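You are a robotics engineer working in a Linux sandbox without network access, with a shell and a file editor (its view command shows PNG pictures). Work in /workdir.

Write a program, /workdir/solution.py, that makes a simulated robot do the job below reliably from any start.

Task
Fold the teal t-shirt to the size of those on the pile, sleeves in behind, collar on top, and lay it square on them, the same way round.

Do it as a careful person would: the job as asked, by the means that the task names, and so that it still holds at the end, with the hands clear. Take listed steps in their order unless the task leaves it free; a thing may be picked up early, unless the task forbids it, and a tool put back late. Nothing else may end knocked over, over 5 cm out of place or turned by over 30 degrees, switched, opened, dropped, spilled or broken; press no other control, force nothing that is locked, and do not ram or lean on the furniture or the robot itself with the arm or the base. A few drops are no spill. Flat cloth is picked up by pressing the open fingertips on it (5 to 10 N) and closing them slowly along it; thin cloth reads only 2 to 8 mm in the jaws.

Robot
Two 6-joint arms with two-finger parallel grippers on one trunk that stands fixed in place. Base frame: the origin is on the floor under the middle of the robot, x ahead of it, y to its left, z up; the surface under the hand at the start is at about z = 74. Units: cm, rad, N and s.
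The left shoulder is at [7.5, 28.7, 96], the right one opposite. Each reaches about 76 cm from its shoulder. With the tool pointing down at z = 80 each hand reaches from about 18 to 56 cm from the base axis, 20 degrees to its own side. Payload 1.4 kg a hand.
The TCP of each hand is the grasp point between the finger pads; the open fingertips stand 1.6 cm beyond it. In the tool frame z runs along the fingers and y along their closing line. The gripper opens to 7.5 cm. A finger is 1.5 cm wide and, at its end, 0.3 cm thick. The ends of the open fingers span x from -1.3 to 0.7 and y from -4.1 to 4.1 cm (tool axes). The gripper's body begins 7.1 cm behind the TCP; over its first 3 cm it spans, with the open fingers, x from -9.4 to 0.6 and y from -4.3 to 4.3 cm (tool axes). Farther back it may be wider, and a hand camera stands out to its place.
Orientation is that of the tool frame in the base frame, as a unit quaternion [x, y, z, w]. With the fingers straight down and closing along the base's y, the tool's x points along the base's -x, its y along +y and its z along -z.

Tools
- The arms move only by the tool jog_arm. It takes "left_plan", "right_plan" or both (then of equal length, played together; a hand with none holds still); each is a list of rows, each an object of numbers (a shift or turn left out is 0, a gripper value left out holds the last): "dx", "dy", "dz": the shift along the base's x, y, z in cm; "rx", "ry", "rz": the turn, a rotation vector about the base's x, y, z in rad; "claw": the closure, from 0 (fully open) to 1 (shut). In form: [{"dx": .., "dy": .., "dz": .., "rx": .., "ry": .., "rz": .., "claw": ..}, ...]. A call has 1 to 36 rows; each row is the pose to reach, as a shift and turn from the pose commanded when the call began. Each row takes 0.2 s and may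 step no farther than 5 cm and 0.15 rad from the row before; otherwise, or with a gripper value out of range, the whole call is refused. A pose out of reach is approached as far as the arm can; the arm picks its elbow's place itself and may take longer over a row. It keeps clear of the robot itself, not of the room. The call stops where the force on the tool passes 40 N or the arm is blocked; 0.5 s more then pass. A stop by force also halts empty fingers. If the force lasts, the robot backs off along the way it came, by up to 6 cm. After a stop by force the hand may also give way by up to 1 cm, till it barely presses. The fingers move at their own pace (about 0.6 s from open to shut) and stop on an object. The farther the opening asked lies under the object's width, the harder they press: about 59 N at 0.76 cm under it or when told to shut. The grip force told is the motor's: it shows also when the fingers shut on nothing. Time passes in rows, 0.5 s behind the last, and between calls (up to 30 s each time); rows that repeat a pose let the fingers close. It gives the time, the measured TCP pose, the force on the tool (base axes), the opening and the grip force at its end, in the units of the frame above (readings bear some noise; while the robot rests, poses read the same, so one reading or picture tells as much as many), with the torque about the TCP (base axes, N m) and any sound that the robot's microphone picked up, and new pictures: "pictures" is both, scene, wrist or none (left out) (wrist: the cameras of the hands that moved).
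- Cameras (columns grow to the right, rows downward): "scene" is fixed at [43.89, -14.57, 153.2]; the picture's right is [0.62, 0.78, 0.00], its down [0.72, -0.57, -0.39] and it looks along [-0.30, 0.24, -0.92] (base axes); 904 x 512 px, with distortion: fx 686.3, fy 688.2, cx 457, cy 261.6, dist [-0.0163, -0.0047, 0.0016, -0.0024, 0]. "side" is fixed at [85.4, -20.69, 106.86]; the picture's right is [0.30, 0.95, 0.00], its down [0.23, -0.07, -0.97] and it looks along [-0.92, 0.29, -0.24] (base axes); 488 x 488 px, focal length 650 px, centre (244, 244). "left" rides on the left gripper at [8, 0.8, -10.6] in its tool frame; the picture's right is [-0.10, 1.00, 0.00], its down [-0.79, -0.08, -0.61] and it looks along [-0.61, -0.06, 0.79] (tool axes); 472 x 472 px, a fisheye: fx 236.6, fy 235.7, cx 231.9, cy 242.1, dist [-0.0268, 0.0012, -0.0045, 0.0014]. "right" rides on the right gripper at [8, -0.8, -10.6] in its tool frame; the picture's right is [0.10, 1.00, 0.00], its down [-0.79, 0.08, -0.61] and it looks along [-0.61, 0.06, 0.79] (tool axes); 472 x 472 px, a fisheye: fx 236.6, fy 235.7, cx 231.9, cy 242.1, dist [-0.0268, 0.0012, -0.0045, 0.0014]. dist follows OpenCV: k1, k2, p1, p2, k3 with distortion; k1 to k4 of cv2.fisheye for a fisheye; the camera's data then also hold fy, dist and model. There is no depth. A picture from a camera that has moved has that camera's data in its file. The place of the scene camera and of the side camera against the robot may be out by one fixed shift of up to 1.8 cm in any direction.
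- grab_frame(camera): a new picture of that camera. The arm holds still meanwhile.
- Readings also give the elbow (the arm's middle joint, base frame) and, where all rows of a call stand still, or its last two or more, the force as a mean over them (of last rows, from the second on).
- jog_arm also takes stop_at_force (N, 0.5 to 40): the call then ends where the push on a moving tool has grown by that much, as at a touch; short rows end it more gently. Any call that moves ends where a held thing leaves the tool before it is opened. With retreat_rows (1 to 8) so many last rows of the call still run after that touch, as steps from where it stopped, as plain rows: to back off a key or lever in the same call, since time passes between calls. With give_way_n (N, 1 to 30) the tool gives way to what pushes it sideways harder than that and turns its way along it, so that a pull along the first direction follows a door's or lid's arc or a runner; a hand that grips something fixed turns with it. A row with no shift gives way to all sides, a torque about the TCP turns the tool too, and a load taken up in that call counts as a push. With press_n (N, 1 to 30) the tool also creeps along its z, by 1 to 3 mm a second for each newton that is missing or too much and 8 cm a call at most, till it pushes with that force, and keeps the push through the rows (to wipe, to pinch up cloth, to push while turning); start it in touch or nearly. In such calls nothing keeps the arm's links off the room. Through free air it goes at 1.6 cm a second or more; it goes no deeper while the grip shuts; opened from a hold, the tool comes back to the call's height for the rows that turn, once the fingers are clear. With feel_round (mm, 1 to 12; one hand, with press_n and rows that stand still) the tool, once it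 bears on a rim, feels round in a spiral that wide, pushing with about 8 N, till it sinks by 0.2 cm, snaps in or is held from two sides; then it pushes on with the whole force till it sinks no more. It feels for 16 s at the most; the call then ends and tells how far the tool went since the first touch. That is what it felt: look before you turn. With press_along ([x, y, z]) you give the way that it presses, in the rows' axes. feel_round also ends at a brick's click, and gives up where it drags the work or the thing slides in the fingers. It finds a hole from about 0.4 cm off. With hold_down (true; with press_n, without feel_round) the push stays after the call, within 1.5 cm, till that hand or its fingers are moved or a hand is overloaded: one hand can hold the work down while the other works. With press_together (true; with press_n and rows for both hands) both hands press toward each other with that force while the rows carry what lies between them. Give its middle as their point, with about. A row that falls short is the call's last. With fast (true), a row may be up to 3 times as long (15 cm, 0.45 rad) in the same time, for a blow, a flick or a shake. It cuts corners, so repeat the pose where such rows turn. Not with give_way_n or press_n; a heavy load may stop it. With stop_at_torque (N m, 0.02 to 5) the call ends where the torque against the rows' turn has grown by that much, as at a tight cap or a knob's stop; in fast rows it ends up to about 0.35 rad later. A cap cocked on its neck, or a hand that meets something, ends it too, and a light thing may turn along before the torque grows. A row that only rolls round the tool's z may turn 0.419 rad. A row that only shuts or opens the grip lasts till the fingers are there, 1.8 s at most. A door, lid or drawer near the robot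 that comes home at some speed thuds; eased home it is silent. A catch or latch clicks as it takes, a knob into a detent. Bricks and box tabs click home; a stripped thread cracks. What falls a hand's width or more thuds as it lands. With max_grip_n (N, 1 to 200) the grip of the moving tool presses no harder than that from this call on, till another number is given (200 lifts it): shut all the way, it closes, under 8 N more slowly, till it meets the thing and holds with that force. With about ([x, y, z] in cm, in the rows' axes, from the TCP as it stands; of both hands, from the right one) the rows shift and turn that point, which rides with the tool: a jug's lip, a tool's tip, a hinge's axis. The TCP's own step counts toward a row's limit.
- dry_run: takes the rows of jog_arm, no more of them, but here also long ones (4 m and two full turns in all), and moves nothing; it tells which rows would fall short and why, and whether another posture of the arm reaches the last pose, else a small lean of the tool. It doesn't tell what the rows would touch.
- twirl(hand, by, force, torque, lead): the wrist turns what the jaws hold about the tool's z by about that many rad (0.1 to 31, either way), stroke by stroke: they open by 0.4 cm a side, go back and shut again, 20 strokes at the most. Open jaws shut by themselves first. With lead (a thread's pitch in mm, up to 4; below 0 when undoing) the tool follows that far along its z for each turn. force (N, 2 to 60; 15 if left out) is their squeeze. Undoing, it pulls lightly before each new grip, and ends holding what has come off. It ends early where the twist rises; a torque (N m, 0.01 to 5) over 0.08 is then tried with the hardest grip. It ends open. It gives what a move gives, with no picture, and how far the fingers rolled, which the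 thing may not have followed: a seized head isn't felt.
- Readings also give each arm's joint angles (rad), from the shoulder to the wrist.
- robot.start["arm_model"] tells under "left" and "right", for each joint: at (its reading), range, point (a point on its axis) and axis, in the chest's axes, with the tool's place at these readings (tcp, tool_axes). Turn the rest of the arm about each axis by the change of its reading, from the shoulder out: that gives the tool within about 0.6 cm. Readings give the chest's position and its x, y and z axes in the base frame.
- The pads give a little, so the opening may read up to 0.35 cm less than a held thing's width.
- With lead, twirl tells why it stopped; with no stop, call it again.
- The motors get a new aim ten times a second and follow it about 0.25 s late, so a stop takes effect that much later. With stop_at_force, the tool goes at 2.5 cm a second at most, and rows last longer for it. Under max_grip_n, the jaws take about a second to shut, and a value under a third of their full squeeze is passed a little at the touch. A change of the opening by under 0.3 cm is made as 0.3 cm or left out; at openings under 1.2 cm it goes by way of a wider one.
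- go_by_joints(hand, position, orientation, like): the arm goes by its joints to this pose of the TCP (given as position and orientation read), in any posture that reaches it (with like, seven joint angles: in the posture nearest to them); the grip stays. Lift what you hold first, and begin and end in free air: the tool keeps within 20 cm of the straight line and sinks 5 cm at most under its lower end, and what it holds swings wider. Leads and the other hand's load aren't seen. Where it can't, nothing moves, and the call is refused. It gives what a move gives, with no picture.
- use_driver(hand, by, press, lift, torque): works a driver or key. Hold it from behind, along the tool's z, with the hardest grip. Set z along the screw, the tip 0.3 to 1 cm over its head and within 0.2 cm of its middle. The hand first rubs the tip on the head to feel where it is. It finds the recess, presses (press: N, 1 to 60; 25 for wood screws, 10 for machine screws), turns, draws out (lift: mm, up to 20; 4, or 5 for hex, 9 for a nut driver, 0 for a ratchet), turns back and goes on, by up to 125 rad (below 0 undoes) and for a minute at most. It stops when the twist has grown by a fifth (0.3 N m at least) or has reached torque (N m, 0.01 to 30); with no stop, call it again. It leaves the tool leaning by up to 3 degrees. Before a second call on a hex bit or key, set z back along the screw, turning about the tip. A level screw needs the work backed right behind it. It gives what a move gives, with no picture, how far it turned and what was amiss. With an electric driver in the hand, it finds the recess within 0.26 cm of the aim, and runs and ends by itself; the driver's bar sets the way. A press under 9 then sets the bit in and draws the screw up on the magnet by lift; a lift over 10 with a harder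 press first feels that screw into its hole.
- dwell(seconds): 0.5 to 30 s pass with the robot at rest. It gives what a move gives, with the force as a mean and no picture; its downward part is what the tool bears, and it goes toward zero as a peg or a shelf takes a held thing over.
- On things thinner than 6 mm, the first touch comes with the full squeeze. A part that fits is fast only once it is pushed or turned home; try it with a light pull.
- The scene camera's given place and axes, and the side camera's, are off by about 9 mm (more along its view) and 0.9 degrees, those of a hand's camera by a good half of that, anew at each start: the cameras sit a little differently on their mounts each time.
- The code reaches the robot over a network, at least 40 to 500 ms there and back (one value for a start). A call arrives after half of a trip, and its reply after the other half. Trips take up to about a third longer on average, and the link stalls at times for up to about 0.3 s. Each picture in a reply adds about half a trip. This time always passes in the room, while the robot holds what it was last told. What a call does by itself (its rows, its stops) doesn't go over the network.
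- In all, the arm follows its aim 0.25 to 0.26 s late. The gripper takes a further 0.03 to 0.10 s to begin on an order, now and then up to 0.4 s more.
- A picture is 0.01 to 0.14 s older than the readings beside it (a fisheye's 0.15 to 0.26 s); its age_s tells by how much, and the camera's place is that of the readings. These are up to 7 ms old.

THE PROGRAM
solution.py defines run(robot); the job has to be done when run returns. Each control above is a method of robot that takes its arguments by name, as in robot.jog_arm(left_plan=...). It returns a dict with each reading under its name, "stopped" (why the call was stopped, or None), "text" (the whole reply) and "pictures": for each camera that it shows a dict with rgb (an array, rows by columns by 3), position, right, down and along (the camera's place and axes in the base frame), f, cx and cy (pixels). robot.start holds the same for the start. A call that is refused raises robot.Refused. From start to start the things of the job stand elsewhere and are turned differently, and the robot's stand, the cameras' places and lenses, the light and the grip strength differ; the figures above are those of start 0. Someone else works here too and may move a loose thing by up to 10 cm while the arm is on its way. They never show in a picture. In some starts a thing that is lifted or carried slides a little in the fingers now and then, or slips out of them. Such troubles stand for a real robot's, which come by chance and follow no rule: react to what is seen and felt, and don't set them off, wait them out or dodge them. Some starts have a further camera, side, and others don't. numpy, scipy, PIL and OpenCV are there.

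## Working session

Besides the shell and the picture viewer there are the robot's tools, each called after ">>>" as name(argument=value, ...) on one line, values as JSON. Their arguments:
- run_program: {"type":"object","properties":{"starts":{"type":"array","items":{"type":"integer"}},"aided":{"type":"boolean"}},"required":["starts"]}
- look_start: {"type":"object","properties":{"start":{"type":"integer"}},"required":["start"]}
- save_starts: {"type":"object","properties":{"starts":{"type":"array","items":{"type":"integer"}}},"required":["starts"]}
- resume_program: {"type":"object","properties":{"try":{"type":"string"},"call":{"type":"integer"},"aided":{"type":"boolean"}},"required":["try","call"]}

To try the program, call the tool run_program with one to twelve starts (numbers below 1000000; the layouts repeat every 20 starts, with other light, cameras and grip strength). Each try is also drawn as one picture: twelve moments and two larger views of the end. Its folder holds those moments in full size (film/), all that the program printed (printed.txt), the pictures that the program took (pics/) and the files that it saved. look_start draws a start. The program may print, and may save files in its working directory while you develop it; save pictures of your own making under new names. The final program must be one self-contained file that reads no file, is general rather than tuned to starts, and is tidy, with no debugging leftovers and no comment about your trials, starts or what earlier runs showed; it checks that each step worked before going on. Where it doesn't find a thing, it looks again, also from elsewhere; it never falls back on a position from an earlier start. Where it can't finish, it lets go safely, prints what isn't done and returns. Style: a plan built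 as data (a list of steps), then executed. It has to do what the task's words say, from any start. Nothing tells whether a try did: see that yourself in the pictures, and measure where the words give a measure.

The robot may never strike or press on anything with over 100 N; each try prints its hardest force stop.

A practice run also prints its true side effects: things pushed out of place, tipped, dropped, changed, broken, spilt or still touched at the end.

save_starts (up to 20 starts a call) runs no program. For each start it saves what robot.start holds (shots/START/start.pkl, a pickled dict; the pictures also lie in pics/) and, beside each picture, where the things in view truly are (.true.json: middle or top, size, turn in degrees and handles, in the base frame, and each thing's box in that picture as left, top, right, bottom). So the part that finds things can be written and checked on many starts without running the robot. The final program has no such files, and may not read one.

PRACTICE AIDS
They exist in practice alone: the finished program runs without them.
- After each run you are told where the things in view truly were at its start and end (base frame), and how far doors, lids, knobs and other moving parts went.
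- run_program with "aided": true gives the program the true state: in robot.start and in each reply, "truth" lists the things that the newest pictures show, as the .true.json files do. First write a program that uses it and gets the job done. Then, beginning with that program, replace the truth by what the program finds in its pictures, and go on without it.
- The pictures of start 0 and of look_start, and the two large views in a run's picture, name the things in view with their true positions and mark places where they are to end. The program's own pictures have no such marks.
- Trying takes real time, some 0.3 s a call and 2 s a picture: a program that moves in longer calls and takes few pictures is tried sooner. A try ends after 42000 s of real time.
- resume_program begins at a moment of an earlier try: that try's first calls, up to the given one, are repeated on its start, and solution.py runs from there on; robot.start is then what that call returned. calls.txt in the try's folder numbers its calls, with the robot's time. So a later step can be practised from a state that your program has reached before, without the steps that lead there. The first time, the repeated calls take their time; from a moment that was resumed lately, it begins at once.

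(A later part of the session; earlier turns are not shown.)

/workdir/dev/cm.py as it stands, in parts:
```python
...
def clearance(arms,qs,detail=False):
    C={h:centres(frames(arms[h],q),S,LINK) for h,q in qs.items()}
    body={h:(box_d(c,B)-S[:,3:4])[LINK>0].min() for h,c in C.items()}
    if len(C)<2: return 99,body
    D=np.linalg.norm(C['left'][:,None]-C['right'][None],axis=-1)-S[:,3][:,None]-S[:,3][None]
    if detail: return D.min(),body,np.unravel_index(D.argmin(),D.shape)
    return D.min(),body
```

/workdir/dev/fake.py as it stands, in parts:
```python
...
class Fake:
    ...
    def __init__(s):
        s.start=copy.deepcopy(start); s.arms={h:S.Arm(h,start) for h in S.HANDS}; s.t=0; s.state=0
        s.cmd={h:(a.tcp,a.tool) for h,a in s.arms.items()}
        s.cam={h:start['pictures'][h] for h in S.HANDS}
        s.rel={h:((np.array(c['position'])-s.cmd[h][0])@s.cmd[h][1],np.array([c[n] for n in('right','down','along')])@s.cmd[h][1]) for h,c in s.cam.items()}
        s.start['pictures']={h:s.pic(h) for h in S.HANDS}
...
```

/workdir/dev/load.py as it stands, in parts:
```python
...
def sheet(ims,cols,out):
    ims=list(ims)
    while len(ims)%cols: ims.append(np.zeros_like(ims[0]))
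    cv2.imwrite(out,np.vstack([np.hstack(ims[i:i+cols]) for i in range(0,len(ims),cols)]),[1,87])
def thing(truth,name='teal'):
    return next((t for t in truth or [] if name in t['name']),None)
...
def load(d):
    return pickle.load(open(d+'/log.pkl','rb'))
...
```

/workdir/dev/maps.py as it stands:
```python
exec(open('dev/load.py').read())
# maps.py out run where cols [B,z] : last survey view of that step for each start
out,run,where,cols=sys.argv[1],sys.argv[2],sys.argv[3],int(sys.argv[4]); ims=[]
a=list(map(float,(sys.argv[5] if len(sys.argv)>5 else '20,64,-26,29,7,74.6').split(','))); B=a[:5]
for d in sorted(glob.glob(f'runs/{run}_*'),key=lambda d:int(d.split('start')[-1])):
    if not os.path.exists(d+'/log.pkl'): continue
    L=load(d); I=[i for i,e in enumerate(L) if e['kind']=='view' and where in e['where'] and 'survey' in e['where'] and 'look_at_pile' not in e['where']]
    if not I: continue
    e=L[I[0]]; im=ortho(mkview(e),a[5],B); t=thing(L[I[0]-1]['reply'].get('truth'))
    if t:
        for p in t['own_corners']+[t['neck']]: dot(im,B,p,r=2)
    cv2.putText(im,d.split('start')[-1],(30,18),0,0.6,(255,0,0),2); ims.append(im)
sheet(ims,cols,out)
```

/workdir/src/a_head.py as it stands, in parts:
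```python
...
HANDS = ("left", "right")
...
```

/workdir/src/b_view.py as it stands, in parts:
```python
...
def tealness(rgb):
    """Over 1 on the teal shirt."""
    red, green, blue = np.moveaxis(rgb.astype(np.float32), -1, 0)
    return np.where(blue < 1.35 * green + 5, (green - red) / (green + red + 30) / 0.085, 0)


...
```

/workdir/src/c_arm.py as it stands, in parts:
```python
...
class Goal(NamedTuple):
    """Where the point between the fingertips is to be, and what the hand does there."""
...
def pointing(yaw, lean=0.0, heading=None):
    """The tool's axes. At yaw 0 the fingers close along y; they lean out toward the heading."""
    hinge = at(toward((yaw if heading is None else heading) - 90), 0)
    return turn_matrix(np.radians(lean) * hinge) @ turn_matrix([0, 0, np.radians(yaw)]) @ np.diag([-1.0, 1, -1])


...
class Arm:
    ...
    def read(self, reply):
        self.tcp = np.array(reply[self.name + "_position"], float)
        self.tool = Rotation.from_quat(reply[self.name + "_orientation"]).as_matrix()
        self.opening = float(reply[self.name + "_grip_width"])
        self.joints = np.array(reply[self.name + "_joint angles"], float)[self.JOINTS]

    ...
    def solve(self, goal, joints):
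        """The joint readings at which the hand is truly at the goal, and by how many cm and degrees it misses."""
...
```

View /workdir/view/s.jpg

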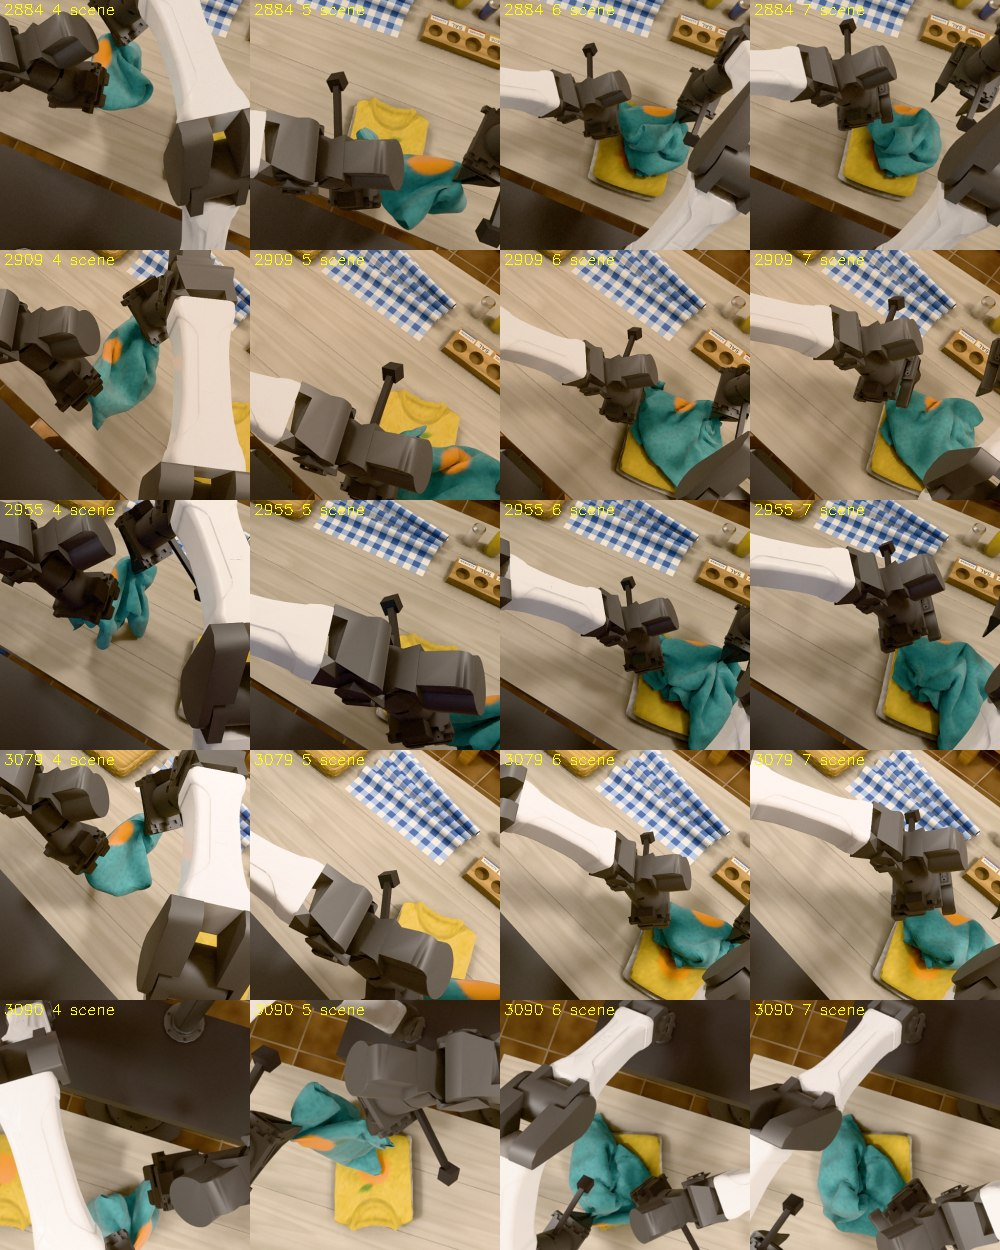

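View /workdir/view/m.jpg

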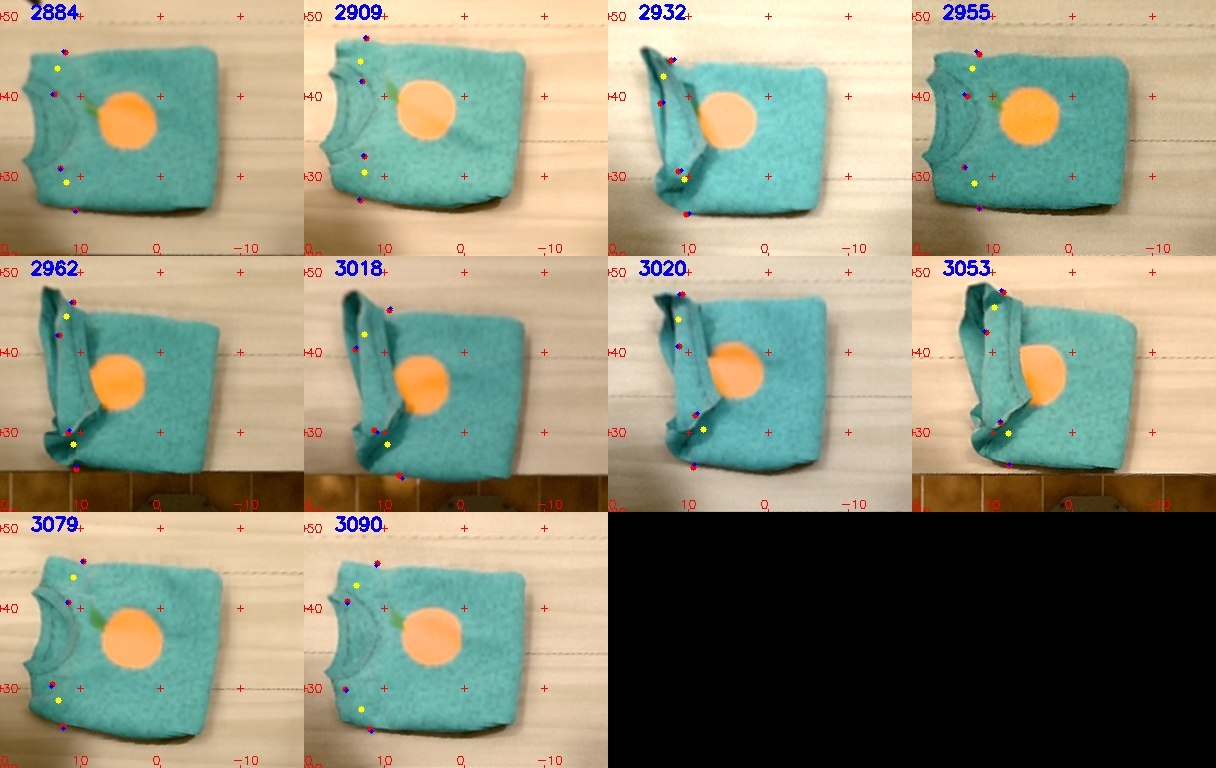

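```bash
cd /workdir; cat dev/load.py; python3 dev/zp.py 022 fold_in_half 4 19,50,-22,-2,14,75; cp view/m.jpg view/m2.jpg; cat > dev/q1.py <<'E'
exec(open('dev/load.py').read())
ims=[]
for d in ['runs/022_start2884','runs/022_start2955','runs/022_start3090']:
    L=load(d)
    for e in L:
        if e['kind']=='view' and 'carry_over' in e['where'] and 'pinch' in e['where']:
            ims.append(np.ascontiguousarray(e['data']['rgb'][...,::-1]))
sheet([cv2.resize(i,(330,330)) for i in ims],3,'view/s.jpg')
E
python3 dev/q1.py
```

```text
import sys,pickle,glob,time,os,json
sys.path.insert(0,'dev')
exec(''.join(open(f).read() for f in sorted(glob.glob('src/[a-e]_*.py'))))
np.set_printoptions(precision=1,suppress=True,linewidth=200)
def ortho(v,z,B):
    import geo
    cam=dict(rgb=v.rgb,position=v.place,right=v.axes[0],down=v.axes[1],along=v.axes[2],f=v.focal[0],fy=v.focal[1],cx=v.centre[0],cy=v.centre[1],dist=v.dist,model='fisheye')
    im=geo.ortho(cam,*B,z=z); im=np.clip((im/255.)**0.8*255*1.1,0,255).astype(np.uint8)
    return geo.grid(im,*B,step=10)
def dot(im,B,p,c=(0,255,255),r=3): cv2.circle(im,(int((B[3]-p[1])*B[4]),int((B[1]-p[0])*B[4])),r,c,-1)
def line(im,B,P,c=(255,0,0),closed=True): cv2.polylines(im,[np.int32([[(B[3]-p[1])*B[4],(B[1]-p[0])*B[4]] for p in P])],closed,c,1)
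def sheet(ims,cols,out):
    ims=list(ims)
    while len(ims)%cols: ims.append(np.zeros_like(ims[0]))
    cv2.imwrite(out,np.vstack([np.hstack(ims[i:i+cols]) for i in range(0,len(ims),cols)]),[1,87])
def thing(truth,name='teal'):
    return next((t for t in truth or [] if name in t['name']),None)
import solution as _S
def load(d):
    return pickle.load(open(d+'/log.pkl','rb'))
def mkview(e):
    v=View.__new__(View); v.__dict__.update(e['data']); return v
2884 | l slip [0.7 0.2 0. ] d0.00 z 0.6 0.6 w 0.3 | r slip [0.1 0.5 0.1] d0.00 z 0.1 0.1 w 0.37 2
2909 | l slip [-0.2  0.  -0.1] d0.00 z 0.6 0.5 w 0.32 | r slip [-0.1  0.3  0.8] d0.01 z 0.0 0.0 w 0.42 2
2932 | l slip [ 0.8 -0.  -0.1] d0.00 z 0.7 0.8 w 0.4 | r slip [0.1 0.2 0.5] d0.00 z 0.2 0.2 w 0.46 2
2955 | l slip [-0.3 -0.2  0.2] d0.00 z 0.6 0.5 w 0.25 | r slip [0.  0.6 0.2] d0.00 z 0.2 0.2 w 0.36 2
2962 | l slip [ 0.6 -0.3 -0. ] d0.00 z 0.4 0.5 w 0.45 | r slip [ 0.5  0.6 -0.1] d0.00 z -0.1 -0.0 w 0.35 2
3018 | l slip [ 0.3 -0.  -0.1] d0.00 z 0.7 0.7 w 0.3 | r slip [0.1 0.2 0.3] d0.00 z -0.0 0.1 w 0.35 2
3020 | l slip [-0.  -0.2  0. ] d0.00 z 0.4 0.4 w 0.3 | r slip [-0.1  0.5  0.5] d0.00 z -0.0 0.0 w 0.42 2
3053 | l slip [-0.8 -0.5  0.1] d0.00 z 0.1 0.1 w 0.37 | r slip [0.3 0.5 0.1] d0.00 z 0.2 0.1 w 0.44 2
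3079 | l slip [ 0.2 -0.1 -0.3] d0.00 z 0.7 0.6 w 0.32 | r slip [-0.   0.5  0. ] d0.00 z -0.1 -0.0 w 0.23 2
3090 | l slip [-0.4 -0.2  0.1] d0.01 z 0.4 0.5 w 0.26 | r slip [ 0.   0.4 -0.1] d0.00 z 0.1 0.1 w 0.3 2
```

View /workdir/view/m2.jpg

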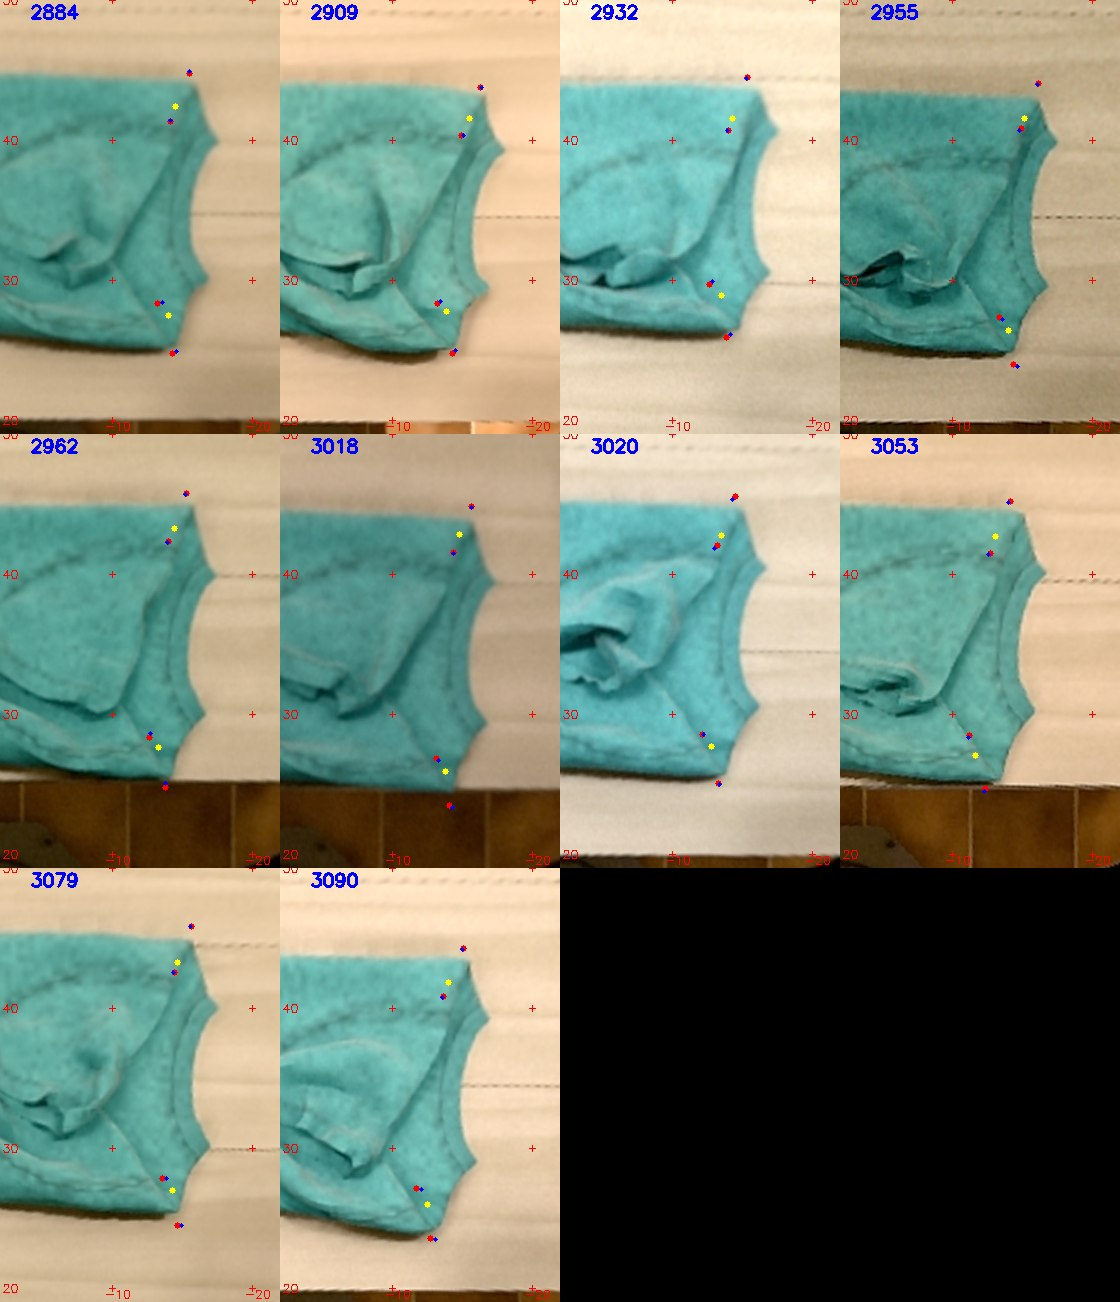

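View /workdir/view/s.jpg

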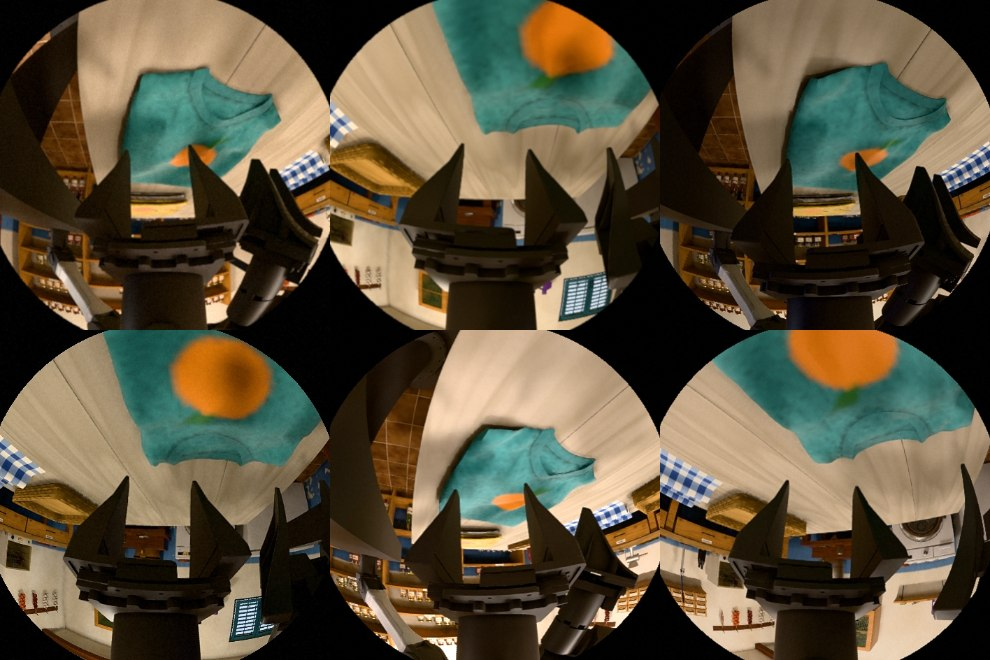

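```bash
cd /workdir; cat > dev/zw.py <<'E'
exec(open('dev/load.py').read())
# zw.py H cams idx starts...: whole film frames (upper part of the fisheye)
H=int(sys.argv[1]); cams=sys.argv[2].split(','); idx=[int(i) for i in sys.argv[3].split(',')]; ims=[]
for d in sys.argv[4:]:
    L=load(glob.glob('runs/*'+d)[-1]); E=[e for e in L if e['kind']=='jog_arm' and e['reply'].get('pictures') and 'spy' not in e['where']]
    for c in cams:
        for i in idx:
            if i>=len(E) or c not in E[i]['reply']['pictures']: ims.append(np.zeros((int(H*0.8),H,3),np.uint8)); continue
            p=E[i]['reply']['pictures'][c]; im=np.uint8((p['rgb'][...,::-1]/255.)**0.65*255)
            if c in HANDS: im=im[:350,16:456]
            else:
                m=tealness(cv2.blur(p['rgb'],(5,5)))>1.5; r,q=np.nonzero(m); w=300 if c=='side' else 450; h=int(w*.8)
                x=int(np.clip((np.mean(q) if len(q) else 0)-w/2,0,im.shape[1]-w)); y=int(np.clip((np.mean(r) if len(r) else 0)-h/2,0,im.shape[0]-h)); im=im[y:y+h,x:x+w]
            im=cv2.resize(np.ascontiguousarray(im),(H,int(H*0.8)),interpolation=cv2.INTER_AREA); cv2.putText(im,f"{d} {i} {c}",(3,14),0,0.5,(0,255,255),1); ims.append(im)
n=len(idx)*len(cams)
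sheet(ims,n if n*H<=1500 else len(idx),'view/s.jpg')
E
python3 dev/zw.py 240 left,right 0,1,2 2884 3079 3020 3018 2962
```

```text
(no output)
```

View /workdir/view/s.jpg

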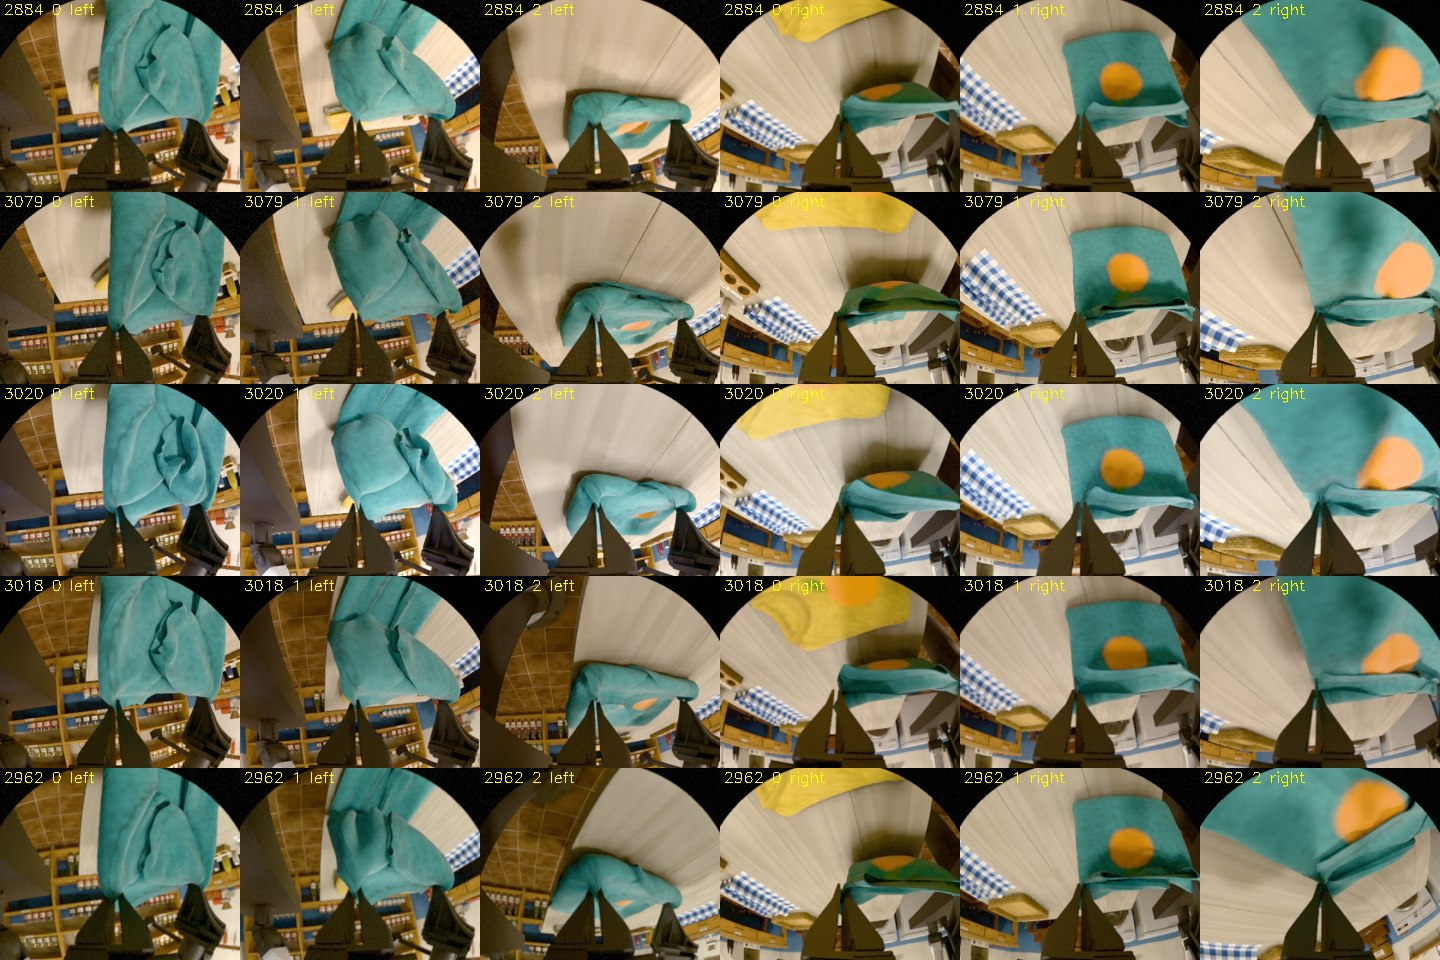

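```bash
cd /workdir; cat > dev/q2.py <<'E'
exec(open('dev/load.py').read())
run,where=sys.argv[1:3]
for d in sorted(glob.glob(f'runs/{run}_*'),key=lambda d:int(d.split('start')[-1])):
    L=load(d); I=[i for i,e in enumerate(L) if e['kind']=='view' and where in e['where'] and 'survey' in e['where'] and 'look_at_pile' not in e['where']]
    if not I: continue
    t=thing(L[I[0]-1]['reply'].get('truth'))
    if len(sys.argv)>3: print(t); break
    print(d[-4:],{k:t[k] for k in t if k in('top_z','size','lying_open','yaw','neck')}, 'hem',np.array(t['own_corners']).round(1).tolist())
E
python3 dev/q2.py 022 fold_in_half 1; python3 dev/q2.py 022 fold_in_half; cat dev/op.py dev/ct.py dev/cm.py dev/fake.py; grep -h "# half\|# place" runs/022_start2884/log.txt runs/022_start2996/log.txt runs/022_start3107/log.txt; grep -h "# dry" runs/022_start2996/log.txt | cut -c1-420
```

```text
{'name': 'teal t-shirt', 'centre': [35.6, 3.8, 75.2], 'corners': [[26.0, -5.9, 75.7], [44.3, -6.4, 76.9], [45.4, 16.2, 75.1], [26.5, 16.0, 74.7]], 'top_z': 77.8, 'own_corners': [[33.6, 9.6, 74.8], [38.4, 8.6, 74.9], [31.2, 9.6, 75.1], [37.1, 5.3, 75.1]], 'lies_open': 0.32, 'neck': [36.6, 16.9, 74.2]}
2884 {'top_z': 77.8, 'neck': [36.6, 16.9, 74.2]} hem [[33.6, 9.6, 74.8], [38.4, 8.6, 74.9], [31.2, 9.6, 75.1], [37.1, 5.3, 75.1]]
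2909 {'top_z': 77.5, 'neck': [39.0, 17.0, 74.2]} hem [[35.3, 10.1, 74.8], [38.2, 8.1, 74.9], [32.9, 11.8, 74.5], [37.4, 5.6, 75.8]]
2932 {'top_z': 80.2, 'neck': [37.7, 9.0, 77.4]} hem [[34.0, 9.1, 74.9], [36.2, 8.5, 74.9], [30.1, 12.0, 74.1], [37.5, 7.5, 75.5]]
2955 {'top_z': 77.9, 'neck': [37.8, 17.7, 74.2]} hem [[34.5, 8.8, 74.9], [36.8, 8.5, 75.1], [30.1, 11.1, 74.2], [37.9, 7.5, 75.6]]
2962 {'top_z': 79.4, 'neck': [37.2, 8.6, 76.8]} hem [[33.4, 9.5, 74.8], [35.2, 7.9, 74.8], [32.0, 13.7, 74.3], [36.2, 7.1, 75.5]]
3018 {'top_z': 78.9, 'neck': [37.9, 9.0, 76.4]} hem [[32.4, 8.7, 74.8], [37.5, 8.2, 74.8], [31.6, 12.1, 74.1], [36.6, 7.8, 75.3]]
3020 {'top_z': 79.4, 'neck': [38.5, 7.3, 77.1]} hem [[34.1, 8.9, 74.8], [39.8, 8.7, 74.8], [34.3, 9.3, 75.1], [36.9, 5.7, 76.0]]
3053 {'top_z': 79.2, 'neck': [39.0, 6.3, 77.0]} hem [[33.1, 8.2, 74.9], [36.8, 7.7, 74.8], [33.5, 11.5, 74.1], [38.0, 7.7, 76.1]]
3079 {'top_z': 77.6, 'neck': [37.6, 15.8, 74.2]} hem [[32.9, 11.0, 75.1], [38.4, 9.7, 75.6], [33.2, 8.9, 74.8], [33.5, 4.7, 74.8]]
3090 {'top_z': 77.5, 'neck': [37.2, 16.7, 74.2]} hem [[34.2, 9.5, 75.0], [36.2, 8.4, 75.2], [31.5, 11.6, 74.3], [36.0, 6.2, 75.7]]
# offline probe: op.py step [variant idx list] : clearances (arm-arm, body) at each waypoint for canned cases
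import sys,pickle,glob; sys.path.insert(0,'dev')
exec(''.join(open(f).read() for f in sorted(glob.glob('src/[a-e]_*.py')))+open('dev/variants.py').read())
import cm
src=open('dev/probe.py').read(); exec(src[:src.index('def _all')]+src[src.index('def canned_packet'):src.index('def run(')])
def note(*a,**k): pass
class R: start=dict(pickle.load(open('runs/021_start2700/data.pkl','rb'))[0],pictures={})
def _all(self,plan,choices,pinching=True):
    for choice in choices[:NCH]:
        try: paths=plan(*choice)
        except OutOfReach as t: print('   ',choice,t); continue
        if pinching: paths={n:[p[0].moved(6*UP)]+p for n,p in paths.items()}
        q={n:self.hands[n].ahead for n in paths}; res=[]
        for i in range(1,len(paths['right'])):
            fine=self.hands.in_steps({n:[p[i]] for n,p in paths.items()},{n:p[i-1] for n,p in paths.items()},3,0.2); w=[]
            for row in zip(*fine.values()):
                q={n:self.hands[n].solve(g,q[n])[0] for n,g in zip(fine,row)}; a,b=cm.clearance(self.hands.arms,q); w.append((a,min(b.values())))
            res.append(np.min(w,0))
        res=np.array(res); lean=lambda g:round(np.degrees(np.arccos(-g.tool[2,2])))
        print('   ',choice,'arm %.1f@%d body %.1f@%d'%(res[:,0].min(),res[:,0].argmin(),res[:,1].min(),res[:,1].argmin()),*([' '.join('%.0f'%min(r.min(),9) for r in res),'L',[lean(g) for g in paths['left'][1:-4]],'R',[lean(g) for g in paths['right'][1:-4]]] if VERB else []))
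    raise _Done
Job.first_possible=_all; job=Job(R); base=dict(V); step=sys.argv[1]; NCH=int(sys.argv[3]); VERB=len(sys.argv)>4
for i in (range(len(VARIANTS)) if sys.argv[2]=='all' else map(int,sys.argv[2].split(','))):
    print('v',i)
    for near,y,pile in [(23.5,-15,(38,-30,12)),(27,-16,(43,-29,22))]:
        V.clear(); V.update(base); V.update(VARIANTS[i]); canned(job,near,y,pile)
        if step=='carry_over': canned_packet(job,near+V.get('outward',0)*(near<26),V['hem_y']+V['over'])
        try: getattr(job,step)()
        except _Done: pass
import sys,pickle,glob; sys.path.insert(0,'dev')
exec(''.join(open(f).read() for f in sorted(glob.glob('src/[a-c]_*.py'))))
import cm
start=pickle.load(open('runs/021_start2700/data.pkl','rb'))[0]; arms={h:Arm(h,start) for h in HANDS}
def cands(h,tip,yaw,level,leans):
    arm=arms[h]; tip=np.array(tip,float); out=bearing(tip-arm.points[0]); r=[]; q0=arm.ahead
    for lean in leans:
        g=Goal(tip,pointing(yaw,lean if abs(wrap(yaw-out))<=90 else -lean) if level else pointing(yaw,lean,out),3)
        q,m,t=arm.solve(g,q0)
        if m<0.2 and t<1.5 and q[2]>0.75:
            C=cm.centres(cm.frames(arm,q),cm.S,cm.LINK); b=(cm.box_d(C,cm.B)-cm.S[:,3:4])[cm.LINK>0].min()
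            low=(C[:,2]-cm.S[:,3])[np.r_[26:37]].min()-74
            if low>1: r.append((lean,C,b))
    return r
def table(L,R,level,ly,ry,ll=(0,10,20,30,40),rl=(0,10,20,30)):
    print(L,R,'level' if level else 'free'); print('     '+''.join(f'{y:>11}' for y in ry))
    RC={y:cands('right',R,y,level,rl) for y in ry}
    for y in ly:
        LC=cands('left',L,y,level,ll); row=f'{y:>5}'
        for z in ry:
            best=[(min((np.linalg.norm(a[1][:,None]-b[1][None],axis=-1)-cm.S[:,3][:,None]-cm.S[:,3]).min(),a[2],b[2],3)-0.001*(a[0]+b[0]),a[0],b[0]) for a in LC for b in RC[z]]
            row+=('%5.1f %2d/%-2d'%max(best) if max(best)[0]>0 else '          .') if best else '          -'
        print(row)
if __name__=='__main__':
    ry=(-45,0,30,60,90,120); ly=(-150,-120,-90,-60,-30,0,30,45)
    table((24,-12.5,74.3),(41,-13,74.3),True,ly,ry)
    table((27,-12.5,74.3),(44,-13,74.3),True,ly,ry)
    table((26,-27,89),(43,-27,89),False,ly,ry,(10,20,30,40,50,60))
    table((26,-20,89),(43,-20,89),False,ly,ry,(10,20,30,40,50,60))
    table((28,7,74.5),(43,7,74.5),True,ly,ry+(150,))
# clearance model (dev only): spheres on the links
import numpy as np, cv2, pickle, os
def frames(arm,q):
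    turn,shift,P,A=np.eye(3),np.zeros(3),[],[]
    for point,axis,angle in zip(arm.points,arm.axes,q-arm.zero):
        P.append(turn@point+shift); A.append(turn@axis); turn=turn@cv2.Rodrigues(axis*angle)[0]; shift=P[-1]-turn@point
    def fr(o,u,n):
        u=u-n*(u@n); u=u/np.linalg.norm(u); return np.c_[u,n,np.cross(u,n),o]
    return np.array([fr(P[1],P[2]-P[1],A[1]),fr(P[2],P[3]-P[2],A[2]),fr(P[3],A[4],A[3]),fr(P[5],A[5],A[4]),np.c_[turn@arm.home[1],turn@arm.home[0]+shift]])
def centres(F,S,link): return np.einsum('...kij,kj->...ki',F[...,link,:,:],np.c_[S[:,:3],np.ones(len(S))])
def box_d(C,B):
    q=np.abs(C[...,None,:]-B[:,:3])-B[:,3:6]; return np.linalg.norm(np.maximum(q,0),axis=-1)+np.minimum(q.max(-1),0)-B[:,6]
if os.path.exists('/workdir/dev/cm_fit.pkl'): S,LINK,B=pickle.load(open('/workdir/dev/cm_fit.pkl','rb'))
def clearance(arms,qs,detail=False):
    C={h:centres(frames(arms[h],q),S,LINK) for h,q in qs.items()}
    body={h:(box_d(c,B)-S[:,3:4])[LINK>0].min() for h,c in C.items()}
    if len(C)<2: return 99,body
    D=np.linalg.norm(C['left'][:,None]-C['right'][None],axis=-1)-S[:,3][:,None]-S[:,3][None]
    if detail: return D.min(),body,np.unravel_index(D.argmin(),D.shape)
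    return D.min(),body
# kinematic stand-in: canned flat shapes, no physics; only to catch coding errors
import sys,pickle,os,copy; sys.path.insert(0,'/workdir'); import numpy as np, cv2
import solution as S; sys.path.insert(0,'/workdir/dev'); import cm
from scipy.spatial.transform import Rotation
num=int(sys.argv[1]); start=pickle.load(open(f'/workdir/shots/4/start.pkl','rb'))
d=f'/tmp/fake_start{num}'; os.makedirs(d,exist_ok=True); os.chdir(d); open('log.txt','w')
def poly(P): return np.int32([[(x+20)*4,(y+100)*4] for x,y in P])
F=S.Frame(np.array([35.,-14]),90); PF=S.Frame(np.array([28.,-32]),10)
def fr(P,F=F): return [F.point(*p) for p in P]
STATES=[[(33.5,19),(42,18),(47,16.5),(44.5,5),(49,2),(51,7),(56.5,7),(52,-5),(44,-15),(36,-22),(32,-22),(30.5,-19)],
 fr([(-1.5,-5.2),(0,0),(-1.5,5.2),(2.1,13.4),(8,26),(15.5,21.5),(16,16.7),(41.1,16.5),(41.1,-9),(0.7,-9.3)]),
 fr([(-1.5,-5.2),(0,0),(-1.5,5.2),(0.7,9.4),(41.1,9),(41.1,-9),(0.7,-9.3)]),
 fr([(25,-5.2),(23.5,0),(25,5.2),(23,9.4),(3,9),(3,-9),(23,-9.3)]),
 fr([(0,-9),(0,9),(21,9),(23,5),(22,0),(23,-5),(21,-9)],PF),
 fr([(0,-9),(0,9),(21,9),(23,5),(22,0),(23,-5),(21,-9)],S.Frame(PF.point(2,1),4)),
 fr([(0,-9),(0,9),(21,9),(23,5),(22,0),(23,-5),(21,-9)],PF)]
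class Fake:
    class Refused(Exception): pass
    def __init__(s):
        s.start=copy.deepcopy(start); s.arms={h:S.Arm(h,start) for h in S.HANDS}; s.t=0; s.state=0
        s.cmd={h:(a.tcp,a.tool) for h,a in s.arms.items()}
        s.cam={h:start['pictures'][h] for h in S.HANDS}
        s.rel={h:((np.array(c['position'])-s.cmd[h][0])@s.cmd[h][1],np.array([c[n] for n in('right','down','along')])@s.cmd[h][1]) for h,c in s.cam.items()}
        s.start['pictures']={h:s.pic(h) for h in S.HANDS}
    def pic(s,h):
        a=s.arms[h]; c=dict(s.cam[h]); c['position']=a.tcp+a.tool@s.rel[h][0]; c['right'],c['down'],c['along']=s.rel[h][1]@a.tool.T
        m=np.zeros((800,600,3),np.uint8); m[:]=(120,70,30); m[160:640,160:480]=(200,180,150)
        cv2.fillPoly(m,[poly(fr([(0,-9),(0,9),(21.5,9),(21.5,-9)],PF))],(230,175,30)); cv2.circle(m,tuple(map(int,poly([PF.point(8,0)])[0])),15,(240,130,70),-1)
        cv2.fillPoly(m,[poly(STATES[min(s.state,6)])],(40,140,125))
        v=S.View.__new__(S.View); v.focal=np.array([c['f'],c['fy']]); v.centre=np.array([c['cx'],c['cy']]); v.dist=np.array(c['dist']); v.axes=np.array([c['right'],c['down'],c['along']])
        r=v.rays(np.stack(np.meshgrid(np.arange(472.),np.arange(472.)),-1)); k=(75-c['position'][2])/np.minimum(r[...,2],-1e-3)
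        c['rgb']=cv2.remap(m,np.float32((c['position'][0]+k*r[...,0]+20)*4),np.float32((c['position'][1]+k*r[...,1]+100)*4),1); return c
    def reply(s):
        r=dict(truth=[],time_s=round(s.t,1),stopped=None,text='',pictures={})
        for h,a in s.arms.items():
            r.update({h+'_position':a.tcp.round(2).tolist(),h+'_orientation':Rotation.from_matrix(a.tool).as_quat(),h+'_grip_width':a.opening,h+'_joint angles':np.insert(a.joints,2,0),h+'_wrist_force':[0,0,0],h+'_grasp_force':0})
        return r
    def grab_frame(s,camera): s.t+=0.3; r=s.reply(); r['pictures']={camera:s.pic(camera)} if camera in S.HANDS else {}; return r
    def dry_run(s,**kw): return dict(text='')
    def jog_arm(s,**kw):
        opened=False; Q={h:[a.joints] for h,a in s.arms.items()}
        for h,a in s.arms.items():
            if h+'_plan' not in kw: continue
            assert 1<=len(kw[h+'_plan'])<=36
            p0,R0=s.cmd[h]; lp,lR=p0,R0
            for row in kw[h+'_plan']:
                p=p0+[row['dx'],row['dy'],row['dz']]; R=S.turn_matrix([row['rx'],row['ry'],row['rz']])@R0
                assert np.linalg.norm(p-lp)<=5 and np.linalg.norm(S.turn_vector(R@lR.T))<=0.15; lp,lR=p,R
                q,miss,_=a.solve(S.Goal(p+S.TIP*R[:,2],R,0),a.joints)
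                if miss>1.5: print('unreachable',h,p,miss)
                e=q-a.joints; a.joints=np.where(e>a.LAG_UP,q-a.LAG_UP,np.where(e<-a.LAG_DOWN,q+a.LAG_DOWN,a.joints))
                tip,tool=a.truly(a.joints)[:2]
                if tip[2]<74.2: a.joints=a.solve(S.Goal(S.at(tip,74.2),tool,0),a.joints)[0]
                Q[h].append(q); w=max(0.3,7.5*(1-row['claw'])); opened|=a.opening<0.5 and w>0.5 and h=='right'; a.opening=w
            s.cmd[h]=(p,R); a.tcp,a.tool=a.forward(a.joints)[:2]; n=len(kw[h+'_plan'])
        c=[cm.clearance(s.arms,{h:q[min(i,len(q)-1)] for h,q in Q.items()}) for i in range(n+1)]; c=np.array([(a,min(b.values())) for a,b in c])
        if c.min()<1.5: print('tight',S._stack(),c.min(0).round(1),c.argmin(0),n)
        s.state+=opened; s.t+=0.2*n+0.8
        return s.reply()
S.View.mount=lambda s:None
S.run(Fake()); print(open('log.txt').read()[-int(sys.argv[2]):])
  # place {'near': 27.5, 'right': -14.5, 'room': [19.75, 66.25]}
  # half {'frame': [[35.26, -16.88], 86.4], 'spots': {'left': [2.56, -8.89], 'right': [2.48, 7.65]}, 'hem': 42.34, 'drag': 16.38, 'land': 25.94}
  # place {'near': 24.5, 'right': -14.5, 'room': [16.75, 56.75]}
  # half {'frame': [[32.04, -16.95], 86.93], 'spots': {'left': [3.93, -8.93], 'right': [2.63, 6.91]}, 'hem': 42.53, 'drag': 16.51, 'land': 25.24}
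  # place {'near': 24.5, 'right': -14.5, 'room': [17.25, 56.5]}
  # half {'frame': [[32.65, -16.53], 89.75], 'spots': {'left': [2.79, -8.16], 'right': [2.36, 7.85]}, 'hem': 42.78, 'drag': 17.25, 'land': 26.45}
  # dry {'text': "left hand would fall short: row 2, 3, 4 (row 2: the arm would meet the robot's body; short by 9.0 cm and 0.122 rad; another posture of the arm reaches the last pose)"}
  # dry {'text': "left hand would fall short: row 2, 3, 4 (row 2: the arm would meet the robot's body; short by 9.8 cm and 0.14 rad; another posture of the arm reaches the last pose)"}
```

```bash
cd /workdir; cat dev/probe.py | head -30; cat > dev/ct3.py <<'E'
exec(open('dev/ct.py').read().split("if __name__")[0])
arm=arms['left']
for tip in [(23.2,-13,74.3),(25,-14,74.3),(23.2,-13,80)]:
    print(tip); print('      '+''.join(f'{l:>6}' for l in (10,15,20,25,30,35,40)))
    for yaw in (-130,-115,-100,-90,-80,-70,-55):
        row=f'{yaw:>6}'
        for lean in (10,15,20,25,30,35,40):
            q,m,t=arm.solve(Goal(np.array(tip,float),pointing(yaw,lean),3),arm.ahead)
            row+='%6.1f'%cm.clearance(arms,{'left':q})[1]['left'] if m<.2 and t<1.5 and q[2]>1.0 else '     -'
        print(row)
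E
python3 dev/ct3.py
```

```text
# ---- dry-run probe
class _Done(Exception): pass
def canned(job, near, y, pile):
    F = Frame(np.array([near + 9.6, y]), 90)
    P = [F.point(*p) for p in [(0, -5.2), (1.4, 0), (0, 5.2), (1.6, 9.6), (42.6, 9), (42.6, -9), (1.6, -9.6)]]
    m = cv2.fillPoly(np.zeros(MAP_XY.shape[:2], np.uint8), [np.int32((np.array(P) - MAP_ORIGIN) * MAP_SCALE)], 1) > 0
    job.shirt = Outline.all_of(m, np.ones_like(m))[0]
    job.pile, job.size, job.room = Frame(np.array(pile[:2], float), pile[2]), np.array([22.9, 18.9]), (15, 63)
def _all(self, plan, choices, pinching=True):
    res = ''
    for choice in choices:
        try: paths = plan(*choice)
        except OutOfReach as t: res += ' U' + str(t)[4]; continue
        full = {name: [path[0].moved(6 * UP), path[0]._replace(push=PRESS)] + path[1:] if pinching else path for name, path in paths.items()}
        if self.hands.can_do(full): res += ' ok'; continue
        text = LOG[-1]['text']; open('texts.txt', 'a').write(f"{choice} {text}\n")
        res += ' ' + '|'.join(re.findall(r"rows? ([\d\- ,toand]+)", text)[:1]).replace(' ', '')[:12] + ('B' if 'body' in text else 'A' if 'other arm' in text else '?')
    open('probe.txt', 'a').write(res + '\n')
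    raise _Done
def canned_packet(job, near, y):
    F = Frame(np.array([near + 9.6, y]), -90)
    P = [F.point(*p) for p in [(0, -5.2), (1.4, 0), (0, 5.2), (1.6, 9.6), (22, 9.6), (22, -9.6), (1.6, -9.6)]]
    m = cv2.fillPoly(np.zeros(MAP_XY.shape[:2], np.uint8), [np.int32((np.array(P) - MAP_ORIGIN) * MAP_SCALE)], 1) > 0
    job.shirt = Outline.all_of(m, np.ones_like(m))[0]
def run(robot):
    number = int(os.getcwd().split('start')[-1].split('_')[0]); base = dict(V)
    job = Job(robot); Job.first_possible = _all
    job.hands.move({"left": [LEFT_PARKED], "right": [Goal(np.array([35.0, -30, 100]), pointing(0, 14), OPEN)]}, step=4.5)
    near, y, pile = CASES[(number // 20) % len(CASES)]
(23.2, -13, 74.3)
          10    15    20    25    30    35    40
  -130  -0.6   0.1   0.7   1.5   2.2   3.0   3.7
  -115   0.5   1.0   1.4   1.8   2.2   2.7   3.1
  -100   1.5   1.7   1.9   2.1   2.3   2.5   2.7
   -90   2.4   2.4   2.4   2.5   2.5   2.5   2.5
   -80   3.0   2.9   2.8   2.7   2.6   2.6   2.5
   -70   2.8   2.6   2.3   2.0   1.8   1.5   1.4
   -55   0.4  -0.2  -0.8  -1.4  -1.8  -1.6  -0.2
(25, -14, 74.3)
          10    15    20    25    30    35    40
  -130   1.2   1.9   2.5   3.3   4.0   4.8   5.5
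  -115   2.3   2.8   3.2   3.6   4.0   4.5   4.9
  -100   3.4   3.5   3.7   3.9   4.1   4.3   4.5
   -90   4.2   4.2   4.2   4.3   4.3   4.3   4.4
   -80   4.8   4.7   4.6   4.5   4.4   4.4   4.3
   -70   4.6   4.4   4.1   3.8   3.6   3.3   3.2
   -55   2.2   1.6   1.0   0.4  -0.0  -0.4  -0.2
(23.2, -13, 80)
          10    15    20    25    30    35    40
  -130   1.7   2.4   3.0   3.5   4.1   4.6   5.1
  -115   2.0   2.5   3.0   3.5   3.9   4.3   4.6
  -100   2.5   3.0   3.4   3.7   4.0   4.2   4.4
   -90   3.2   3.3   3.3   3.3   3.4   3.4   3.4
   -80   3.1   3.0   2.8   2.7   2.6   2.6   2.5
   -70   2.9   2.7   2.5   2.2   2.0   1.7   1.3
   -55   2.9   2.5   2.1   1.0  -0.3  -1.7  -2.0
```

```bash
cd /workdir; cat > dev/q3.py <<'E'
import json,glob,numpy as np
for k in range(20):
    T={}
    for f in glob.glob(f'shots/{k}/pics/*.true.json'):
        d=json.load(open(f)); d=d if isinstance(d,list) else d.get('things',d)
        for t in d: T[t['name']]=t
    if k==7: print([(n,list(t)) for n,t in T.items()][:8])
    o=f'{k}: '
    for n,t in T.items():
        if 'shirt' in n: continue
        c=t.get('centre',t.get('top',[0,0])); 
        if 40<c[0]<90 and abs(c[1])<45 and c[2]>73 and c[2]<90: o+=f"{n[:12]} ({c[0]:.0f},{c[1]:.0f}) {t.get('size')} {t.get('yaw')}; "
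    print(o[:260])
E
python3 dev/q3.py; grep -h "# place" runs/0{18,19,22}_*/log.txt | sort | uniq -c | awk '{print $5,$9,$10}' | tr '\n' ' '
```

```text
0: 
1: wooden cruet (69,-39) [22.4, 8.0, 2.6] 90.0; 
2: 
3: 
4: 
5: 
6: 
[('teal t-shirt', ['name', 'centre', 'corners', 'top_z', 'own_corners', 'lies_open', 'neck', 'box']), ('folded yellow t-shirt', ['name', 'centre', 'size', 'yaw', 'tilt', 'foot_top_z', 'box']), ('folded white t-shirt', ['name', 'centre', 'size', 'yaw', 'tilt', 'foot_top_z', 'box'])]
7: 
8: 
9: 
10: wooden cruet (74,-39) [22.4, 8.0, 2.6] 90.0; 
11: 
12: 
13: 
14: 
15: 
16: wooden cruet (64,-34) [22.4, 8.0, 2.6] 90.0; checked napk (69,-0) None None; 
17: 
18: 
19: 
24.5, [16.75, 56.75]} 24.5, [16.75, 57.0]} 24.5, [17.25, 56.5]} 24.5, [17.25, 57.0]} 26.5, [16.5, 62.5]} 26.5, [16.5, 62.25]} 26.5, [15.5, 61.75]} 26.5, [16.25, 62.25]} 26.5, [16.5, 61.75]} 26.5, [17.5, 61.5]} 26.5, [19.25, 66.75]} 26.5, [19.5, 66.25]} 26.5, [19.75, 66.0]} 26.5, [19.75, 66.5]} 26.5, [20.0, 66.75]} 26.75, [24.25, 71.0]} 26.75, [24.25, 72.0]} 27.0, [24.5, 71.0]} 27.0, [24.5, 71.75]} 27.25, [24.75, 71.5]} 27.25, [24.75, 72.25]} 27.5, [16.25, 61.5]} 27.5, [16.75, 61.75]} 27.5, [19.5, 65.75]} 27.5, [19.5, 66.0]} 27.5, [19.5, 66.25]} 27.5, [19.75, 66.25]} 27.5, [19.75, 66.75]} 27.5, [24.5, 71.25]} 27.5, [24.5, 71.5]} 27.5, [24.75, 71.5]} 
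```

```bash
cd /workdir; python3 dev/maps.py view/m.jpg 022 lay_out 4 15,75,-35,32,4.5,74.3
```

```text
(no output)
```

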